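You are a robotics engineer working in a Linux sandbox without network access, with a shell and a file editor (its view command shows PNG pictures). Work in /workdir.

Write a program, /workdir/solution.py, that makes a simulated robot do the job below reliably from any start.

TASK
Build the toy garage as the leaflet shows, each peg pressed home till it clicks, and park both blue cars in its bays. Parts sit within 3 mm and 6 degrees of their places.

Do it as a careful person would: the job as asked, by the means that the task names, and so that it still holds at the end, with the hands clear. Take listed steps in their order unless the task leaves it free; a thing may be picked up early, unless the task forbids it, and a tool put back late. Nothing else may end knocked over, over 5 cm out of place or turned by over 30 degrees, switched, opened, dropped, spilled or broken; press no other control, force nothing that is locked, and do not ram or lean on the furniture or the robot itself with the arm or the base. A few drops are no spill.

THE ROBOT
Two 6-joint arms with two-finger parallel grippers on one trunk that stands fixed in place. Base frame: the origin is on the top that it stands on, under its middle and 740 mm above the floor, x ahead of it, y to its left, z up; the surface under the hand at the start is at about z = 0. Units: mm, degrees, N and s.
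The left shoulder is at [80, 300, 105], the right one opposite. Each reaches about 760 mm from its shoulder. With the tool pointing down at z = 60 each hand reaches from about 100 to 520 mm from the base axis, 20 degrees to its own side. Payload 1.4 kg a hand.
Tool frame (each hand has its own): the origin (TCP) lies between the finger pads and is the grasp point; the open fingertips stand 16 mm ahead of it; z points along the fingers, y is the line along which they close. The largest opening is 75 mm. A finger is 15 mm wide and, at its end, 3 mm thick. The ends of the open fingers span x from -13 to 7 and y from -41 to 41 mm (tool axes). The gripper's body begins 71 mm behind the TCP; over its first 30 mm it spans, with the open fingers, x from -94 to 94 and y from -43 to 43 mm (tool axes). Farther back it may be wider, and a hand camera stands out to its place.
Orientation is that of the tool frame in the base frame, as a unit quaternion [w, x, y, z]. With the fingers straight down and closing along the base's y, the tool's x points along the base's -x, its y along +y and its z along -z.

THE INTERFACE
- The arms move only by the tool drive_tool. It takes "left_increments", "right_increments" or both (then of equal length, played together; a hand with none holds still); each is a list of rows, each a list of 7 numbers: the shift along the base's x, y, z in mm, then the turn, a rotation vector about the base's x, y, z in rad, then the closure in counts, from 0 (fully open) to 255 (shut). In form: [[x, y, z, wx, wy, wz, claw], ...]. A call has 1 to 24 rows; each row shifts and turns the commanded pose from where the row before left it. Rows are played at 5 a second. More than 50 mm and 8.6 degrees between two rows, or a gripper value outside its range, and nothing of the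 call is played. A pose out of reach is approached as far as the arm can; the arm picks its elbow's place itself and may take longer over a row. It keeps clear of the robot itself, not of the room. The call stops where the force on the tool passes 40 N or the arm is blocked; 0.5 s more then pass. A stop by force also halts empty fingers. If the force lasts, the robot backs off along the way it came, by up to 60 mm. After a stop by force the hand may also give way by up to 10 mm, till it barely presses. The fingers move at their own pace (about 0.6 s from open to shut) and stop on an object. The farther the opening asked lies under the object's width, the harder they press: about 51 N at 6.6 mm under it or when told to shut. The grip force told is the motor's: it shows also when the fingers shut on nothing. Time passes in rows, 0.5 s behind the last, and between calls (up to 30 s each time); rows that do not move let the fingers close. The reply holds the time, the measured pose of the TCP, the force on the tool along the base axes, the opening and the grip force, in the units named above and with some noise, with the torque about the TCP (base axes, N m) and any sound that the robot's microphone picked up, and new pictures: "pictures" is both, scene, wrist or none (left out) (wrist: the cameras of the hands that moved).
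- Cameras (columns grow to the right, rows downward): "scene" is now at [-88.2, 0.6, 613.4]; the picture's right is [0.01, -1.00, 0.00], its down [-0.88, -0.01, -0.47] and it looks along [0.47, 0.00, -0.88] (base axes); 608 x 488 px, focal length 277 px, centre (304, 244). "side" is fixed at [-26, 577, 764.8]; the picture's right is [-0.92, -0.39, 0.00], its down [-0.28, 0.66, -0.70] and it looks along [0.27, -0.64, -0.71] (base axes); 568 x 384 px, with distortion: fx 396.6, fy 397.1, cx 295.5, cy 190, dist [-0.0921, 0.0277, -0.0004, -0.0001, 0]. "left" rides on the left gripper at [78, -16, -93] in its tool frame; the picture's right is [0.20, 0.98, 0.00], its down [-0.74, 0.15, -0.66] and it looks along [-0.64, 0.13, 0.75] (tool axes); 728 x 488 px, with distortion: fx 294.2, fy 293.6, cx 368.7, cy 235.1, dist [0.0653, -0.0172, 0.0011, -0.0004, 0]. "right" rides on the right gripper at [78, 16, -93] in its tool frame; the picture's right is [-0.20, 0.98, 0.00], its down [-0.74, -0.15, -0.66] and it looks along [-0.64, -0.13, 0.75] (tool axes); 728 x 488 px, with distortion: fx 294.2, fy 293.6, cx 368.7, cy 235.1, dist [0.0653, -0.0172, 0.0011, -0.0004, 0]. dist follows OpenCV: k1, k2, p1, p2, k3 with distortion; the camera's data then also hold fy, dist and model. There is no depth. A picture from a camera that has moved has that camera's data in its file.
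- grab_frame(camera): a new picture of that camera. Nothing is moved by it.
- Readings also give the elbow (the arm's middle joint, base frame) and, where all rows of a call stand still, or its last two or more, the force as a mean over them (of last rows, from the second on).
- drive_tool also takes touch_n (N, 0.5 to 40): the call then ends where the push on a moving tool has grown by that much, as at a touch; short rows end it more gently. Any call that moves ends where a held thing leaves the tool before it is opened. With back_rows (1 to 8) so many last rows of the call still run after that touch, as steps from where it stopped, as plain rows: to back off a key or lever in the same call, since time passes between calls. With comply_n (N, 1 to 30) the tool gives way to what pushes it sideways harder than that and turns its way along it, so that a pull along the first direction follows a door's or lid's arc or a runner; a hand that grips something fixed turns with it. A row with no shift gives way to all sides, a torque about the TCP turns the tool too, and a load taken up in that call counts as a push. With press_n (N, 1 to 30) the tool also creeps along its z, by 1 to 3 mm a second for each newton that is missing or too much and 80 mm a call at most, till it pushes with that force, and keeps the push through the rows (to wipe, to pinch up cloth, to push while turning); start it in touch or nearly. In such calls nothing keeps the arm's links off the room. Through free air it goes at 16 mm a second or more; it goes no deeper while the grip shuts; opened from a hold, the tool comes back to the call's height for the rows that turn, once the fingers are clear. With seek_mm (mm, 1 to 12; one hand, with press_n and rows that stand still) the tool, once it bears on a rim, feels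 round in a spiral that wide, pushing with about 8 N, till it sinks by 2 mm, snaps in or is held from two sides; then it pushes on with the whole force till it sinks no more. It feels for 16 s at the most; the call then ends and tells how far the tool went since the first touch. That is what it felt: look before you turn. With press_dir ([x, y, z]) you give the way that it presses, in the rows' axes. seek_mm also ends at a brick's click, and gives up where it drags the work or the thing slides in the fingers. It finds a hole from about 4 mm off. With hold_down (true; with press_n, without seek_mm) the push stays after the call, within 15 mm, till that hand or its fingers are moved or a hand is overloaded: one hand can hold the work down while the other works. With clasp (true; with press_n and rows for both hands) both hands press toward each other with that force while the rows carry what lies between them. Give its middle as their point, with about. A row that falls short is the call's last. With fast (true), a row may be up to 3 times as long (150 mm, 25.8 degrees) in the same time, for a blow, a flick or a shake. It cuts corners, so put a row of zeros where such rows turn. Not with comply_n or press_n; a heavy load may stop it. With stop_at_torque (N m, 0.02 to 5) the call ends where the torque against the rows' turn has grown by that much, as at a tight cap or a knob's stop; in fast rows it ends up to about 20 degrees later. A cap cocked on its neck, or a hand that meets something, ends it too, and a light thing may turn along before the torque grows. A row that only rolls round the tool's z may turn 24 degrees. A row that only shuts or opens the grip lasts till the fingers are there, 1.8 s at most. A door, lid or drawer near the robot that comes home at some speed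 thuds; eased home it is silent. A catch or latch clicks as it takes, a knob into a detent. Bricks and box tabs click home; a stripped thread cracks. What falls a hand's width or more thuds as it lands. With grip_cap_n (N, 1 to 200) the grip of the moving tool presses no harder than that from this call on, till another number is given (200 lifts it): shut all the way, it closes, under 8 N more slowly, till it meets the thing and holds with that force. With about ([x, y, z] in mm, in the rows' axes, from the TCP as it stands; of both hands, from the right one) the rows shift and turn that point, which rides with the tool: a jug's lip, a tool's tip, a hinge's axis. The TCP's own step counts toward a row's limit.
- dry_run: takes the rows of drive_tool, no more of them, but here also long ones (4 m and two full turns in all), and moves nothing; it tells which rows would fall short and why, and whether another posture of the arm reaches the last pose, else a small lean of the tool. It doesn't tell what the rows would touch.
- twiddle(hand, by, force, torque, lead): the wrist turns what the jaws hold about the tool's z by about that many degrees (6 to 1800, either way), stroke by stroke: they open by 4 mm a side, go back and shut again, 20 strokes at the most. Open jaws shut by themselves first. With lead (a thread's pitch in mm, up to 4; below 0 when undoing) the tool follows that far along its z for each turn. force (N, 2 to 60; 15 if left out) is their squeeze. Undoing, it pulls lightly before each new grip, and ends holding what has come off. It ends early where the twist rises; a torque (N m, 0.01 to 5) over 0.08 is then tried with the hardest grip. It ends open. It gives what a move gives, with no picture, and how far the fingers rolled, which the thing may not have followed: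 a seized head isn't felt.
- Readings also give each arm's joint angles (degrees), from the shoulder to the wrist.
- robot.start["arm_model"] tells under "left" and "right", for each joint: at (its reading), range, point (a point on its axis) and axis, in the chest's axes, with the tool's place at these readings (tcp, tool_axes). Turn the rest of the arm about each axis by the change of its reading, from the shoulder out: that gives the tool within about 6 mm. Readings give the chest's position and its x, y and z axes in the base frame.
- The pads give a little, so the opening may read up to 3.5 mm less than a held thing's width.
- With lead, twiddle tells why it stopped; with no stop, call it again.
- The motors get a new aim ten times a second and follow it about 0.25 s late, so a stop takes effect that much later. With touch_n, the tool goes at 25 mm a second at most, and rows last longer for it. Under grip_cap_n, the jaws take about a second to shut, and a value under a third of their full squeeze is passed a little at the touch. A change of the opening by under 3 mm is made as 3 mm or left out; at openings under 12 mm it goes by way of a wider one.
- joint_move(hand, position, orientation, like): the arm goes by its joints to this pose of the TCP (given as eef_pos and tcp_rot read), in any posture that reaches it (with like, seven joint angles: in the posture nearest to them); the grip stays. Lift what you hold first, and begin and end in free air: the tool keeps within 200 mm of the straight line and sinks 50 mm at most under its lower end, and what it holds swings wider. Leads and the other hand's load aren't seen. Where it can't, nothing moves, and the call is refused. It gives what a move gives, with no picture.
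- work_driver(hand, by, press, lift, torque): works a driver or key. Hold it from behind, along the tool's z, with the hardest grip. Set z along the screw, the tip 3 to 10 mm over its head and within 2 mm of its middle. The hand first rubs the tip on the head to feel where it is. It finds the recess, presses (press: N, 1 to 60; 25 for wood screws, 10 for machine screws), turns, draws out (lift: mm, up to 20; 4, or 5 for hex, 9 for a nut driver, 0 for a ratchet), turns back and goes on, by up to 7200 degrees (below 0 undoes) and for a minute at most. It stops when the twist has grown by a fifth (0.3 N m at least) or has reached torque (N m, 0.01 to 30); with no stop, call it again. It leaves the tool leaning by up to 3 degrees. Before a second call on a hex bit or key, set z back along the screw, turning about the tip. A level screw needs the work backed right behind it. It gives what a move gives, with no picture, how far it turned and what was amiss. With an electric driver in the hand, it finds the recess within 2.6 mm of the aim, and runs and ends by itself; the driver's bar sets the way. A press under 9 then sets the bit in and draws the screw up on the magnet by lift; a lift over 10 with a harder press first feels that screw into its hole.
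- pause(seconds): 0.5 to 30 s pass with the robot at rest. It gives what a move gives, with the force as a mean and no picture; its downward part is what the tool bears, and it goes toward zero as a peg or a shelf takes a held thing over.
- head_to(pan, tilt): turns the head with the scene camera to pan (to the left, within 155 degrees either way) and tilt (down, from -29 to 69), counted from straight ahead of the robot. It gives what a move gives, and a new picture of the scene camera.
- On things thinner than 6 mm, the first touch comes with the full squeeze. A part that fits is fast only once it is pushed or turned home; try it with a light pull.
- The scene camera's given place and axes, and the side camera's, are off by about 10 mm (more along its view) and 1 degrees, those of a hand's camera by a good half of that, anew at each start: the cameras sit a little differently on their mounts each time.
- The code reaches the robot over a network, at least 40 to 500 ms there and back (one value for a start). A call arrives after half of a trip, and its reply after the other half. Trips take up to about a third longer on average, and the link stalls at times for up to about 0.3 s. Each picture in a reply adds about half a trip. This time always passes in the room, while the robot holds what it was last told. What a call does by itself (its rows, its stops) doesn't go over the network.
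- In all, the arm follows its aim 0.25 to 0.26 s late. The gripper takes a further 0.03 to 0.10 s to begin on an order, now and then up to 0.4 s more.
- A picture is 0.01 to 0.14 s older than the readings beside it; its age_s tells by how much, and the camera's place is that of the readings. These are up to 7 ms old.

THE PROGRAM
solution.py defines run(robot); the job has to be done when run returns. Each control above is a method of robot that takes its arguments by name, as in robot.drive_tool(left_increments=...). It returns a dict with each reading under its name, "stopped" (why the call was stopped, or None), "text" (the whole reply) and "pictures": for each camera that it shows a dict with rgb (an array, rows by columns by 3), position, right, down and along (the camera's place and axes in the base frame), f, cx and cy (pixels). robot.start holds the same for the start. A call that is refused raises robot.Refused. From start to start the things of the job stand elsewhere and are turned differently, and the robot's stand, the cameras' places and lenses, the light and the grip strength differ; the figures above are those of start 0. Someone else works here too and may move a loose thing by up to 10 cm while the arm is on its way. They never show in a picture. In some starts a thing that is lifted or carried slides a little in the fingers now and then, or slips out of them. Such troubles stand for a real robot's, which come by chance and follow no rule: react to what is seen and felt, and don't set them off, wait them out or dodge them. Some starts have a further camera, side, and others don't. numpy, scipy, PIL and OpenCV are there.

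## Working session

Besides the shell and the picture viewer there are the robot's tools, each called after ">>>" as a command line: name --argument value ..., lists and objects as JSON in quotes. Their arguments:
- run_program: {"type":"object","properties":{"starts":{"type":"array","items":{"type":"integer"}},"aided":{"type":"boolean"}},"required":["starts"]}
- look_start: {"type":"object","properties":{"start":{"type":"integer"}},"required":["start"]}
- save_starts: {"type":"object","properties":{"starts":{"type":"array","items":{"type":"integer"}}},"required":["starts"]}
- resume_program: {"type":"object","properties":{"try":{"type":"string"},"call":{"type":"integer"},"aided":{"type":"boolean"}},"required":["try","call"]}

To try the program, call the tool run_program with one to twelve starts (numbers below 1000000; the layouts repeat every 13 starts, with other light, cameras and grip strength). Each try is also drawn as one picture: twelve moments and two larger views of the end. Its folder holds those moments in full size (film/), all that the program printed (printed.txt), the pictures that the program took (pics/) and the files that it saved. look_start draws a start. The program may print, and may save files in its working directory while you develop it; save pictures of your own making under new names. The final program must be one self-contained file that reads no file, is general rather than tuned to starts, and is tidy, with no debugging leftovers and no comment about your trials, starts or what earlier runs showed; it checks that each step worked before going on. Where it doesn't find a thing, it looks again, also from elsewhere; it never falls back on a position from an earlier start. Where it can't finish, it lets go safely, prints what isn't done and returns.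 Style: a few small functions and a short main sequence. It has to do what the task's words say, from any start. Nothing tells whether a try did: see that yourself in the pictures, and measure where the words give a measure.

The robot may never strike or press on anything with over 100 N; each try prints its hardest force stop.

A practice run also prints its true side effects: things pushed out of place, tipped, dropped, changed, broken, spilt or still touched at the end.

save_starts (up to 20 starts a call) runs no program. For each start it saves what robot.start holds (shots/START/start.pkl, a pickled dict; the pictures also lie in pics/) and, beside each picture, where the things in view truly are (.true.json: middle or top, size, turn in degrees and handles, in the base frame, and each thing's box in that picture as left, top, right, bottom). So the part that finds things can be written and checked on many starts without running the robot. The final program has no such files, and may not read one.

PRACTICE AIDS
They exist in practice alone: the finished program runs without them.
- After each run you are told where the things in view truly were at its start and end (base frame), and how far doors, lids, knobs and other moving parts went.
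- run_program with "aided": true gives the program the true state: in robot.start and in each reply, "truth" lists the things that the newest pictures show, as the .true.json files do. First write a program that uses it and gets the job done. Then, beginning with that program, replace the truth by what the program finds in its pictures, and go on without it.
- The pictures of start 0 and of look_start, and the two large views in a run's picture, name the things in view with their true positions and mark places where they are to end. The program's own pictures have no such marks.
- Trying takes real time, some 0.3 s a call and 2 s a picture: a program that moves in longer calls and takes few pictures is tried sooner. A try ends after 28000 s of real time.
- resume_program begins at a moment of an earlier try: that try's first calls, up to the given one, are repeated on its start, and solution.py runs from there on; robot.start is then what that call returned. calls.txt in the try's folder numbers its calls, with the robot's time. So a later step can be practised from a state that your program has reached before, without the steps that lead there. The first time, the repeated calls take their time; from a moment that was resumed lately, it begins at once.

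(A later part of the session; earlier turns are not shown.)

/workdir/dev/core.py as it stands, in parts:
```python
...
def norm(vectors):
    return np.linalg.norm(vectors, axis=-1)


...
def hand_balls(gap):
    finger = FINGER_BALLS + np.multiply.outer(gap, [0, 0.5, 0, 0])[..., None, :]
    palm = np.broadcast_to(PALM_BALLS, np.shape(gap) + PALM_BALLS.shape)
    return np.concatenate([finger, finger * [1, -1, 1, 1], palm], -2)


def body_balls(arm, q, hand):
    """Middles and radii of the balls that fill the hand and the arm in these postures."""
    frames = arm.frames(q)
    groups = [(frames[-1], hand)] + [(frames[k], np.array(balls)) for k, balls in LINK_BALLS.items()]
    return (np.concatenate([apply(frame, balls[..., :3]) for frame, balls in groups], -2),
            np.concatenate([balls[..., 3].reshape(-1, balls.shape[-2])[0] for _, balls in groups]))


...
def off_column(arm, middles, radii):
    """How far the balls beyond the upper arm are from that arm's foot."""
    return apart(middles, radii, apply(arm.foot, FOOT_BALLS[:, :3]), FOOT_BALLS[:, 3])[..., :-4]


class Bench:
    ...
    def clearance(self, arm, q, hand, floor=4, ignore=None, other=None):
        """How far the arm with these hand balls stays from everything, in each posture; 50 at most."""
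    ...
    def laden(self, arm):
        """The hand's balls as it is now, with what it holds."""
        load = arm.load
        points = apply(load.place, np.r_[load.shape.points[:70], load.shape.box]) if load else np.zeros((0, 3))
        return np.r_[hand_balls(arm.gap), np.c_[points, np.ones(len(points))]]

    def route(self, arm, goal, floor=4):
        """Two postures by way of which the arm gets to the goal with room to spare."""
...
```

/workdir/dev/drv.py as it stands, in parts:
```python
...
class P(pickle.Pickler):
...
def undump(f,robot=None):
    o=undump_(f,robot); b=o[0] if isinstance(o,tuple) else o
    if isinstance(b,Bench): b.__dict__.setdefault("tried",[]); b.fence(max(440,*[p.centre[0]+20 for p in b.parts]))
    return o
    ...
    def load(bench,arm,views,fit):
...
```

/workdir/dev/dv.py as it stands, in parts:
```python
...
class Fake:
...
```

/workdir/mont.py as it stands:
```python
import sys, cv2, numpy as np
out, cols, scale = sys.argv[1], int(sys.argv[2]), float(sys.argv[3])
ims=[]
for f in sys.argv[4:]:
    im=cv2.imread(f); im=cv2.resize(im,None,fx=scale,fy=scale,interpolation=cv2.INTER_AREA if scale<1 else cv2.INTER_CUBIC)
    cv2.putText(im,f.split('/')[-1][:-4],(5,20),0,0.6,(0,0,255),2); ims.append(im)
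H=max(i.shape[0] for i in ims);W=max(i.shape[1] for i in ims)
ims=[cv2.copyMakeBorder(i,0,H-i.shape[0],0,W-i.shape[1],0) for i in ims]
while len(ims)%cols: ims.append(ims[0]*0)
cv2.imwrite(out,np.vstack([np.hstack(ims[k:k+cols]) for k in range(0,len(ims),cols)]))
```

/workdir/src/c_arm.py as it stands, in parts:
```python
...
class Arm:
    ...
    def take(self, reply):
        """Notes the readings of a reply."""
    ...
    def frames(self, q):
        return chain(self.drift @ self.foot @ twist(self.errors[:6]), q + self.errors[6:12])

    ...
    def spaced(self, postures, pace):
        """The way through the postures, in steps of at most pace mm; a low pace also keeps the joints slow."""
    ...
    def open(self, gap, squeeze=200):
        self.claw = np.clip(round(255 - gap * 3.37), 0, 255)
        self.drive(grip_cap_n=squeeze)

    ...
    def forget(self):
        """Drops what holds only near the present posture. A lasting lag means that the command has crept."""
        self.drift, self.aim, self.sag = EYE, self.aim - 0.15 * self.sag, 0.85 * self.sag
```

```bash
cd /workdir; cat src/f_room.py
```

```text
# ---------------------------------------------------------------- room to move

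def finger_balls():
    """Balls (x, y, z, radius) that fill one finger of the shut hand."""
    balls = []
    for z, back, thickness, count in ((14, -4.5, 2.6, 3), (9, -9.5, 3.7, 4), (3, -15, 4.9, 5), (-4, -21, 6.2, 5),
                                      (-12, -29, 7.7, 5), (-22, -38, 11, 5), (-34, -48, 15, 4), (-48, -58, 21, 4)):
        for share in np.linspace(0, 1, count):
            r = thickness / 2 * (1 - 0.4 * share)
            balls.append((6.6 - r + share * (back + 2 * r - 6.6), r + max(0, -0.06 * z), z, r))
    return np.array(balls)


FINGER_BALLS = finger_balls()
PALM_BALLS = np.array([*[(x, y, -76, 17) for x in (-80, -55, -30, -7) for y in (-36, -12, 12, 36)],
                       *[(-44, 0, z, 32) for z in range(-205, -100, 25)], (-80, 0, -105, 24),
                       *[(x, y, -64, 11) for x in (-84, -62) for y in (-44, 44)], (-84, -18, -64, 11), (-84, 18, -64, 11),
                       (89, 17, -107, 21), (89, -17, -107, 21), (5, 0, -120, 14), (32, 0, -118, 16), (60, 0, -115, 20)])
LINK_BALLS = {3: [(66, 0, 62, 44), (74, 0, 0, 36), (0, 0, 0, 42)],
              2: [(0, 0, 0, 55), *[(x, 0, 60, 38) for x in (50, 100, 150, 200)]],
              1: [(0, 0, z, 42) for z in (70, 120, 170, 220)]}
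FOOT_BALLS = np.array([*[(0, y, 38, 47) for y in (-70, -25, 25, 70)], (4, 0, 97, 66), (0, 0, 140, 45)])
PARKED = np.array([0, -35, 100, 55, 0, 0])


def hand_balls(gap):
    finger = FINGER_BALLS + np.multiply.outer(gap, [0, 0.5, 0, 0])[..., None, :]
    palm = np.broadcast_to(PALM_BALLS, np.shape(gap) + PALM_BALLS.shape)
    return np.concatenate([finger, finger * [1, -1, 1, 1], palm], -2)


def body_balls(arm, q, hand):
    """Middles and radii of the balls that fill the hand and the arm in these postures."""
    frames = arm.frames(q)
    groups = [(frames[-1], hand)] + [(frames[k], np.array(balls)) for k, balls in LINK_BALLS.items()]
    return (np.concatenate([apply(frame, balls[..., :3]) for frame, balls in groups], -2),
            np.concatenate([balls[..., 3].reshape(-1, balls.shape[-2])[0] for _, balls in groups]))


def apart(middles, radii, other_middles, other_radii):
    """How far each ball is from the nearest of the others."""
    a, b = middles.astype(np.float32), other_middles.astype(np.float32)
    squares = (a * a).sum(-1)[..., None] - 2 * a @ b.T + (b * b).sum(-1)
    return (np.sqrt(np.maximum(squares, 0)) - other_radii.astype(np.float32)).min(-1) - radii


def off_column(arm, middles, radii):
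    """How far the balls beyond the upper arm are from that arm's foot."""
    return apart(middles, radii, apply(arm.foot, FOOT_BALLS[:, :3]), FOOT_BALLS[:, 3])[..., :-4]


class Bench:
    """The two arms, the parts and what stands around them."""

    def __init__(self, robot):
        self.robot, self.parts, self.base, self.rng = robot, [], None, np.random.default_rng(0)
        self.mishaps, self.patience, self.tried = 0, 40, []
        self.arms = [Arm(robot, 'left', 1), Arm(robot, 'right', -1)]

    def other(self, arm):
        return self.arms[arm is self.arms[0]]

    def fence(self, back):
        """Keeps the arms off the head's stand, the leaflet behind the kit, the walls and the things beside the trays."""
        self.room = Solids([lathe([(55, -50), (55, 70)]), lathe([(45, 70)]) + lathe([(50, 520)], -155),
                            block(200, 170, 500, 750, -110),
                            prism([(back, 0), (back + 165, 255), (900, 255), (900, -50), (back, -50)], 520, self.middle),
                            block(200, 3000, -50, 900, back + 340), block(3000, 200, -50, 900, 0, self.middle - 770),
                            block(900, 1000, -50, 85, 630, self.middle + 935)])
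        for arm in self.arms:
            choices = PARKED + np.outer([50, 35, 20, 0], [arm.side, 0, 0, 0, 0, 0])
            middles, radii = body_balls(arm, choices, hand_balls(75))
            arm.parked = choices[np.minimum((self.room.distance(middles) - radii).min(1), 50).argmax()]

    def clearance(self, arm, q, hand, floor=4, ignore=None, other=None):
        """How far the arm with these hand balls stays from everything, in each posture; 50 at most."""
        middles, radii = body_balls(arm, q, hand)
        rim = np.full(len(radii), 10.0)
        rim[:70] = np.tile(np.interp(FINGER_BALLS[:, Z], [-34, -4, 9], [10, 0, -3]), 2)
        rim[len(hand_balls(0)):hand.shape[-2]], rim[-4:] = 0, -60
        room = np.minimum(middles[..., Z] - radii - rim - np.asarray(floor)[..., None], 50)
        room = np.minimum(room, self.room.distance(middles) - radii)
        mate = self.other(arm)
        for owner in self.arms:
            room[..., :-4] = np.minimum(room[..., :-4], off_column(owner, middles, radii))
        beside, sizes = body_balls(mate, mate.parked if other is None else other, hand_balls(mate.gap))
        near = np.minimum.reduce([norm(middles - beside[k]) for k in (0, 86, -8, -3)]) < radii + 190
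        each = np.broadcast_to(radii, near.shape)
        room[near] = np.minimum(room[near], apart(middles[near], each[near], beside, sizes))
        for part in self.parts:
            if part is not ignore and part.carrier is not arm:
                near = ((middles - part.centre) ** 2).sum(-1) < (part.shape.radius + radii + 35) ** 2
                distance = part.shape.berth.distance(apply(inv(part.pose), middles[near]))
                room[near] = np.minimum(room[near], distance - each[near])
        return np.minimum(room.min(-1), outreach(q) - 40)

    def laden(self, arm):
        """The hand's balls as it is now, with what it holds."""
        load = arm.load
        points = apply(load.place, np.r_[load.shape.points[:70], load.shape.box]) if load else np.zeros((0, 3))
        return np.r_[hand_balls(arm.gap), np.c_[points, np.ones(len(points))]]

    def route(self, arm, goal, floor=4):
        """Two postures by way of which the arm gets to the goal with room to spare."""
        rng, hand, ends = self.rng, self.laden(arm), np.array([arm.lagging, goal])
        other = self.other(arm).lagging
        first, last = self.clearance(arm, ends, hand, floor, other=other)
        shares = np.r_[np.arange(0, 1, 1 / 7), np.arange(1, 2, 1 / 20), np.linspace(2, 3, 8)]
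        blend = np.maximum(1 - abs(shares[:, None] - np.arange(4)), 0)
        drawn = arm.solve(arm.frames(ends)[-1] @ shift(0, 0, -50), LEAN)
        lifts = np.mgrid[0:37:12, 0:37:12].reshape(2, -1).T[..., None] * SHOULDER
        vias = np.r_[ends - lifts, np.where(slack_of(drawn)[:, None] > 0, drawn, ends) - lifts[[0, 1, 4, 5, 8, 9]]]
        for spread in (1, 1, 0.7, 0.7, 0.5, 0.5, 0.3, 0.3, 0):
            vias = np.clip(vias, np.minimum(JOINT_LOW, ends), np.maximum(JOINT_HIGH, ends))
            ways = blend @ np.insert(vias, [0, 2], ends, axis=1)
            gone = np.cumsum(norm(np.diff(arm.frames(ways)[-1][..., :3, 3], axis=1, prepend=np.tile(
                arm.pose[:3, 3], (len(ways), 1, 1)))), axis=1)
            left = gone[:, -1:] - gone
            height = np.maximum(floor, np.minimum(75, 0.4 * np.minimum(gone, left) - 15))
            wanted = np.minimum(30, np.minimum(first + 0.25 * gone, last + 0.25 * left)) - 3
            lack = np.maximum(wanted - self.clearance(arm, ways, hand, height, other=other), 0)
            best = (gone[:, -1] + abs(np.diff(ways, axis=1)).sum((1, 2)) + 40 * lack.max(1) + 5 * lack.sum(1)).argmin()
            if lack[best].max() < 3 or not spread:
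                break
            vias = vias[best] + np.r_[np.zeros((1, 2, 6)), rng.normal(size=(24, 2, 6)) * spread * [12, 12, 15, 20, 20, 30]
                                      * (rng.random((24, 2, 6)) < 0.5)]
        if self.clearance(arm, ways[best], hand, floor, other=other).min() < min(first, last, 12) - 3:
            raise Trouble(f'no free way for the {arm.name} arm')
        return vias[best]

    def travel(self, arm, goal, floor=4):
        if abs(goal - arm.lagging).max() > 2.5:
            arm.forget()
            arm.follow([*self.route(arm, goal, floor), goal], 36)

    def park(self, arm):
        self.travel(arm, arm.parked)

    def view(self, arm, picture):
        balls = [np.column_stack(body_balls(a, a.lagging, hand_balls(a.gap)))[-7 if a is arm else 0:] for a in self.arms]
        columns = [(60, 300 * side, z, 45) for side in BOTH for z in (20, 70, 120)] + [(0, 0, 20, 58), (-10, 0, 90, 40)]
        return View(picture, arm, np.concatenate([*balls, columns]))

    def look(self, arm):
        arm.drive(pictures='wrist')
        dbg_state(self, arm)  #dbg
        return self.view(arm, arm.picture)

    def outlooks(self, arm, target, floor, other=None):
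        """Postures from which the hand's camera sees the target, with a cost for each.

        Beside the other arm in a given posture there is less choice, so that slanting views count too.
        """
        most_slant, askance, count, room = (48, 0, 1500, 35) if other is None else (72, 1, 20000, 32)
        azimuth, slant, roll, distance, pan, tilt = self.rng.uniform(
            [0, 0, 0, 190, -30, -10], [360, most_slant, 360, 360 + 40 * askance, 30, 26], (count, 6)).T
        cameras = shift(*target) @ turn(Z, azimuth) @ turn(Y, 180 + slant) @ turn(Z, roll) @ shift(0, 0, -distance)
        q = arm.solve(cameras @ turn(Y, askance * pan) @ turn(X, askance * tilt - 20) @ inv(arm.camera))
        k = np.flatnonzero(slack_of(q) > 6)
        k = k[self.clearance(arm, q[k], self.laden(arm), floor, other=other) > room] if len(k) else k
        return q[k], (distance[k] / 220) ** 2 + (slant[k] / most_slant) ** 2

    def unhidden(self, holder, points, eye):
        """Which of the points neither an arm, nor what it holds, nor the garage hides from the eye."""
        middles, radii = body_balls(holder, holder.lagging, hand_balls(holder.gap))
        along = (middles - eye) @ unit(points - eye).T
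        aside = norm(middles - eye)[:, None] ** 2 - along ** 2
        hidden = ((aside < (radii[:, None] + 2.5) ** 2) & (along < norm(points - eye))).any(0)
        for part in self.parts:
            if part.carrier:
                hidden |= part.shape.solids.hides(*(apply(inv(part.pose), p) for p in (points, eye)))
        return ~hidden
```

```bash
cd /workdir; cat src/g_plan.py; ls runs/040_start122/ | tail -12
```

```text
# ---------------------------------------------------------------- choosing grasps

PLAY = 13  # by how much the fingers are wider than the part on their way in and out
BACK_OFF = shift(0, 0, -np.array([0, 20, 40, 60]))
HAND_OVER_COST = 5
SLIPS = twist([(0, 0, 0.5, 0, 0, 0), (2.5, 0, 2, 0, 1.5, 0), (-2.5, 0, 1, 0, -1.5, 0)])  # how a grasp may go amiss


def swept_balls(gap):
    """The hand's balls with the fingers open, and those of the fingers' ends when they are shut on the part."""
    return np.concatenate([hand_balls(gap), hand_balls(gap - PLAY)[..., np.r_[:22, 35:57], :]], -2)


def pad_frame(point, closing):
    """A frame at a grip's point, its y along the line on which the fingers close."""
    across, frame = unit(np.cross(closing, (0, 0, -1) if abs(closing[Z]) < 0.5 else (0, 1, 0))), shift(*point)
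    frame[:3, :3] = np.c_[across, closing, np.cross(across, closing)]
    return frame


def usual_grips(shape):
    """Poses of the tool all round each of the part's grips, with their width and cost."""
    for point, closing, width, cost in shape.grips:
        around = (pad_frame(point, closing) @ turn(Y, np.arange(0, 360, 15))[:, None] @ turn(Z, [0, 180])).reshape(-1, 4, 4)
        for depth, extra in shape.depths:
            yield around @ shift(0, 0, -depth), width, cost + extra


def odd_grips(part, rng, count=4000):
    """The same from above, for a part in a tight spot: slid and tipped at random, so long as both pads bear on it."""
    shape = part.shape
    for point, closing, width, cost in shape.grips:
        x, z, depth = rng.uniform(-1, 1, (3, count)) * [[0.4 * shape.radius], [0.4 * shape.radius], [5]]
        poses = (pad_frame(point, closing) @ shift(x, 0, z) @ turn(Y, rng.uniform(0, 360, count))
                 @ turn(Z, rng.choice([0, 180], count)) @ shift(0, 0, -8 - depth))
        poses = poses[(part.pose @ poses)[:, Z, Z] < -0.3]
        pads = np.mgrid[-5:5:3, -1:2:2, 2:15:3].reshape(3, -1).T * [1, 0.3 * width, 1]
        bearing = (shape.solids.distance(apply(poses, pads)) < 0).reshape(-1, 4, 2, 5).sum((1, 3)).min(1)
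        yield poses[bearing >= 4], width, cost + 0.6 * shape.radius / bearing[bearing >= 4]


class Grasps:
    """Ways to hold one kind of part: the tool's pose in the part's frame, the width, the opening and a cost."""

    def __init__(self, shape, grips, play):
        found = []
        for poses, width, cost in grips:
            shut, wide = hand_balls(width + 1), hand_balls(min(width + play, 75))
            fits = (shape.solids.distance(apply(poses, shut[:, :3])) - shut[:, 3]).min(1) > -0.2
            room = (shape.solids.distance(apply(poses[:, None] @ BACK_OFF, wide[:, :3])) - wide[:, 3]).min((1, 2))
            sights = unit(apply(poses, (78, 0, -93)) - shape.centre)
            end_on = np.maximum(0.7 - norm(shape.size * np.sqrt(1 - sights ** 2)) / norm(shape.size), 0)
            costs = cost + np.maximum(4 - room, 0) / 3 + 12 * end_on
            found.append([values[fits & (room > 0.8)] for values in (poses, np.full(len(poses), width), costs)])
        self.poses, self.widths, self.costs = map(np.concatenate, zip(*found))
        self.gaps, self.known_pairs = np.minimum(self.widths + play, 75), None

    def __getitem__(self, number):
        return self.poses[number], self.widths[number], self.gaps[number]

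    def meeting(self, pose, gap, among=slice(None)):
        """The cost of a hand-over between a hand at that pose and one with each of the grasps."""
        own, others = swept_balls(gap), inv(pose) @ self.poses[among]
        k = np.flatnonzero(others[:, Z, Z] < 0.5)
        balls = swept_balls(self.gaps[among][k])
        room = np.zeros(len(others))
        room[k] = apart(apply(others[k], balls[..., :3]), balls[..., 3], own[:, :3], own[:, 3]).min(1, initial=50)
        return np.where(room > 2.5, HAND_OVER_COST + (np.maximum(10.5 - room, 0) / 2.7) ** 2, np.inf)

    def pairs(self):
        if self.known_pairs is None:
            self.known_pairs = np.full((len(self.poses),) * 2, np.inf)
            for k, (pose, gap) in enumerate(zip(self.poses, self.gaps)):
                self.known_pairs[k, k:] = self.known_pairs[k:, k] = self.meeting(pose, gap, slice(k, None))
        return self.known_pairs


def squeeze(room, ample, scant):
    """The cost of having so little room: none if ample, steep under scant, and no way at all well under that."""
    return np.where(room > scant - 2.5, (np.maximum(ample - room, 0) / (ample - scant) * 1.5) ** 2
                    + 3 * np.maximum(scant - room, 0) ** 2, np.inf)


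def cramped(q):
    """The cost of being near the joints' limits somewhere on each way."""
    return squeeze(slack_of(q).min(-1), 9, 0.5)


def unsteady(q):
    """The cost of a straight way on which the joints have far to turn or the arm is nearly stretched."""
    turned = abs(q[..., -1, :] - q[..., 0, :]).sum(-1)
    return np.nan_to_num((np.maximum(turned - 45, 0) / 20) ** 2 + (np.maximum(60 - q[..., 0, 2], 0) / 18) ** 2)


def stop_costs(bench, arm, part, tools, gaps, floor):
    """The cost of coming to each of the tool poses with open fingers, of shutting them and of lifting from there."""
    strict = arm.solve(np.stack([tools, raised(tools, 13)], 1))
    costs = cramped(strict) + (1 + tools[:, Z, Z]) * 2
    k = np.flatnonzero(np.isfinite(costs))
    if len(k):
        q = arm.solve(np.concatenate([tools[k, None] @ BACK_OFF, raised(tools[k], 35)[:, None]], 1), LEAN)
        room = np.minimum(bench.clearance(arm, np.nan_to_num(q), hand_balls(gaps[k])[:, None], floor, part).min(1),
                          bench.clearance(arm, np.nan_to_num(q[:, 0]), hand_balls(gaps[k] - PLAY), floor, part))
        costs[k] += squeeze(room, 8, 2.5) + unsteady(q[:, :4]) + np.where(slack_of(q).min(1) > -1.5, 0, np.inf)
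    return costs, strict[:, 0]


def press_costs(arm, q, point):
    """The cost of pushing down on the point from each posture: the more the arm gives, the higher."""
    frames = arm.frames(q)
    pressing = q + strain(frames, point, -25 * UPRIGHT)
    give = norm(arm.frames(pressing)[-1][..., :3, 3] - frames[-1][..., :3, 3])
    room = off_column(arm, *body_balls(arm, pressing, hand_balls(20))).min(-1)
    costs = (give / 55) ** 2 + (np.maximum(give - 85, 0) / 10) ** 2 + (np.maximum(25 - room, 0) / 8) ** 2
    return cramped(pressing[:, None] * 0.95) + np.nan_to_num(costs)


def seat_costs(bench, arm, part, seat, grasps, gaps):
    """The cost of bringing the part home with each grasp, for each of its turns that look alike."""
    poses = seat @ part.shape.turns[:, None]
    tools = (poses @ grasps).reshape(-1, 4, 4)
    costs, q = stop_costs(bench, arm, part, tools, np.tile(gaps, len(poses)), 4)
    if part.shape not in (CAR, DECK):
        socket = apply(seat, part.shape.socket)
        costs += press_costs(arm, q, socket)
        costs += (norm(apply(tools, (0, 0, 6))[:, :2] - socket[:2]) / max(12, part.shape.radius / 3)) ** 2
        fingers = hand_balls(np.tile(gaps, len(poses)) - PLAY)[:, :70]
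        spare = (apply(tools, fingers[..., :3])[..., Z] - fingers[..., 3]).min(1) - socket[Z]
        costs += squeeze(spare - bench.mishaps / 2, 8, 4.5)
    return costs.reshape(len(poses), -1)


def costs_to_go(bench, part, seat, hand_overs):
    """For each arm and grasp, the least cost of getting the part into the seat with up to so many hand-overs."""
    grasps = GRASPS[part.shape]
    costs = np.array([[seat_costs(bench, arm, part, seat, grasps.poses @ slip, grasps.gaps) for arm in bench.arms]
                      for slip in SLIPS])
    costs = np.minimum(costs, costs[0] + 25).mean(0).min(1) + 1.5 * grasps.costs
    for _ in range(hand_overs):
        costs = np.minimum(costs, (grasps.pairs() + costs[::-1, None]).min(2) + grasps.costs)
    return costs


def pick_costs(bench, arm, part, grasps):
    """The cost of taking the part up with each of the grasps; higher near those that have just failed."""
    tools = part.pose @ grasps.poses
    costs = stop_costs(bench, arm, part, tools, grasps.gaps, part.lowest)[0]
    for tool in [tool for tried, tool in bench.tried if tried is arm]:
        costs += 1 + 6 * np.exp(-(norm(apply(tools, (78, 0, -93)) - apply(tool, (78, 0, -93))) / 50) ** 2)
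    return costs + bench.rng.random(len(costs)) * bench.mishaps / 2


def choose_pick(bench, parts, seat):
    """The best of the parts to take for the seat, the arm for it and the grasp."""
    shape = parts[0].shape
    grasps = GRASPS[shape]
    picks = np.array([[pick_costs(bench, arm, part, grasps) for arm in bench.arms] for part in parts])
    costs = picks + costs_to_go(bench, parts[0], seat, 0)
    if costs.min() > HAND_OVER_COST + 2:
        costs = picks + costs_to_go(bench, parts[0], seat, 3)
    k, side, number = np.unravel_index(costs.argmin(), costs.shape)
    options = [(costs.min(), parts[k], bench.arms[side], grasps[number])]
    if picks[k, side, number] > 12 or np.isinf(costs.min()):
        for part in parts:
            odd = Grasps(shape, odd_grips(part, bench.rng), 0.6 * PLAY)
            for arm in bench.arms:
                costs = pick_costs(bench, arm, part, odd) + odd.costs + 4 * HAND_OVER_COST
                options += [(cost, part, arm, odd[number]) for number, cost in enumerate(costs)]
    cost, *pick = min(options, key=first)
    if np.isinf(cost):
        raise Gone(parts[0], 'cannot be taken as it is seen to lie')
    return pick


def choose_hand_over(bench, part, costs):
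    """Of the other hand's grasps with these costs: the best that both arms can meet at, with the giver's posture."""
    giver, taker, grasps = part.carrier, bench.other(part.carrier), GRASPS[part.shape]
    places = shift(*bench.rng.uniform([190, -130, 130], [400, 130, 290], (4000, 3)).T)
    places[:, :3, :3] = Rotation.random(len(places), bench.rng).as_matrix()
    places = places @ shift(*-part.shape.centre)
    giving = giver.solve((places @ inv(part.place))[:, None] @ BACK_OFF[[0, 3]])
    effort = cramped(giving) + unsteady(giving) + places[:, Z, 3] / 150
    effort += np.nan_to_num(abs(giving[:, 0] - giver.lagging).sum(1)) / 300
    places, giving, effort = (values[np.isfinite(effort)] for values in (places, giving, effort))
    best = (np.inf, None, None)
    for number in np.argsort(costs)[:12]:
        if costs[number] + effort.min(initial=np.inf) < best[0]:
            taking = taker.solve((places @ grasps.poses[number])[:, None] @ BACK_OFF[[0, 3]])
            total = costs[number] + effort + cramped(taking) + unsteady(taking)
            for k in np.argsort(total)[:15]:
                if total[k] < best[0] and all(
                        bench.clearance(arm, q[k], hand, 60, part).min() > 20 for arm, q, hand in
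                        ((giver, giving, bench.laden(giver)), (taker, taking, hand_balls(grasps.gaps[number])))):
                    middles, radii = body_balls(giver, giving[k, 0], hand_balls(giver.gap))
                    others, sizes = body_balls(taker, taking[k, 0], hand_balls(grasps.gaps[number]))
                    if min(apart(middles[-12:], radii[-12:], others, sizes).min(),
                           apart(others[-12:], sizes[-12:], middles, radii).min()) > 25:
                        best = (total[k], grasps[number], giving[k, 0])
    return best


GRASPS = {shape: Grasps(shape, usual_grips(shape), PLAY) for shape in (PUMP, PILLAR, DECK, RAMP, SIGN, LAMP, CAR, RAIL)}


v0641.jpg
v0669.jpg
v0673.jpg
v0705.jpg
v0709.jpg
v0726.jpg
v0740.jpg
v0744.jpg
v0764.jpg
v0768.jpg
v0796.jpg
v0800.jpg
```

```bash
cd /workdir/dev; cat > b7.py <<'E'
from drv import *
d='/workdir/runs/040_start122'
log=pickle.load(open(d+'/log.pkl','rb'))
b,*_=undump(d+'/s0800.pkl',Fake(log[0][2]))
a,o=b.arms; r=dict(log[824][2],pictures={}); a.take(r); o.take(r)
print(a.lagging,o.lagging,a.parked,o.parked,a.gap,a.sag)
def mate(q):
    m,rad=body_balls(a,q,hand_balls(a.gap)); bs,sz=body_balls(o,o.lagging,hand_balls(o.gap))
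    D=norm(m[:,None]-bs)-rad[:,None]-sz; i,j=np.unravel_index(D.argmin(),D.shape); return D.min().round(1),i-len(m),j-len(bs),off_column(o,m,rad).min().round(1)
a.forget()
way=a.spaced([a.lagging,*b.route(a,a.parked),a.parked],36)
for k,q in enumerate(way[:14]): print(k,q,a.frames(q)[-1][:3,3],mate(q),b.clearance(a,q[None],b.laden(a),other=o.lagging))
E
python b7.py; cd ..; python mont.py tmp/m.png 2 1 runs/040_start122/v0796.jpg runs/040_start122/v0800.jpg; ls runs/040_start122/film | head -20
```

```text
[-78.31  59.17  36.87  75.12  30.95 101.77] [  0.02 -35.34  99.55  55.89  -0.02   0.56] [ 50 -35 100  55   0   0] [  0 -35 100  55   0   0] 25.4 [-0.04  0.11  0.76 -1.42 -0.18 -0.05]
0 [-78.31  59.17  36.87  75.12  30.95 101.77] [ 278.87 -196.73   75.47] (np.float64(23.4), np.int64(-12), np.int64(-17), np.float64(43.9)) [11.35]
1 [-78.31  59.17  36.87  75.12  30.95 101.77] [ 278.87 -196.73   75.47] (np.float64(23.4), np.int64(-12), np.int64(-17), np.float64(43.9)) [11.35]
2 [-74.82  56.55  38.36  74.87  30.1   99.03] [ 306.23 -178.73   90.18] (np.float64(20.4), np.int64(-12), np.int64(-17), np.float64(76.7)) [9.71]
3 [-71.33  53.93  39.86  74.61  29.24  96.29] [ 331.98 -158.79  104.55] (np.float64(34.3), np.int64(-12), np.int64(-17), np.float64(111.4)) [24.53]
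4 [-67.84  51.3   41.36  74.35  28.38  93.56] [ 355.95 -137.08  118.56] (np.float64(48.3), np.int64(-12), np.int64(-88), np.float64(143.4)) [48.25]
5 [-64.35  48.68  42.86  74.09  27.53  90.82] [ 378.02 -113.79  132.2 ] (np.float64(54.3), np.int64(-12), np.int64(-93), np.float64(175.9)) [50.]
6 [-60.86  46.06  44.36  73.84  26.67  88.08] [398.07 -89.1  145.45] (np.float64(73.5), np.int64(-12), np.int64(-93), np.float64(208.6)) [50.]
7 [-57.37  43.43  45.86  73.58  25.82  85.34] [416.01 -63.22 158.28] (np.float64(99.9), np.int64(-12), np.int64(-84), np.float64(241.2)) [50.]
8 [-53.88  40.81  47.36  73.32  24.96  82.6 ] [431.76 -36.34 170.7 ] (np.float64(120.8), np.int64(-12), np.int64(-20), np.float64(273.5)) [50.]
9 [-50.39  38.19  48.85  73.06  24.11  79.86] [445.27  -8.68 182.7 ] (np.float64(145.8), np.int64(-12), np.int64(-20), np.float64(305.3)) [50.]
10 [-46.9   35.56  50.35  72.81  23.25  77.12] [456.52  19.55 194.25] (np.float64(173.3), np.int64(-12), np.int64(-22), np.float64(333.6)) [50.]
11 [-43.41  32.94  51.85  72.55  22.4   74.38] [465.48  48.13 205.36] (np.float64(200.9), np.int64(-12), np.int64(-22), np.float64(360.7)) [50.]
12 [-39.92  30.32  53.35  72.29  21.54  71.64] [472.17  76.88 216.01] (np.float64(229.6), np.int64(-12), np.int64(-22), np.float64(387.2)) [50.]
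13 [-36.43  27.69  54.85  72.03  20.68  68.9 ] [476.62 105.57 226.22] (np.float64(258.7), np.int64(-12), np.int64(-22), np.float64(412.6)) [50.]
00_0s.png
01_33s.png
02_69s.png
03_112s.png
04_188s.png
05_264s.png
06_368s.png
07_506s.png
08_702s.png
09_820s.png
10_958s.png
11_1091s.png
```

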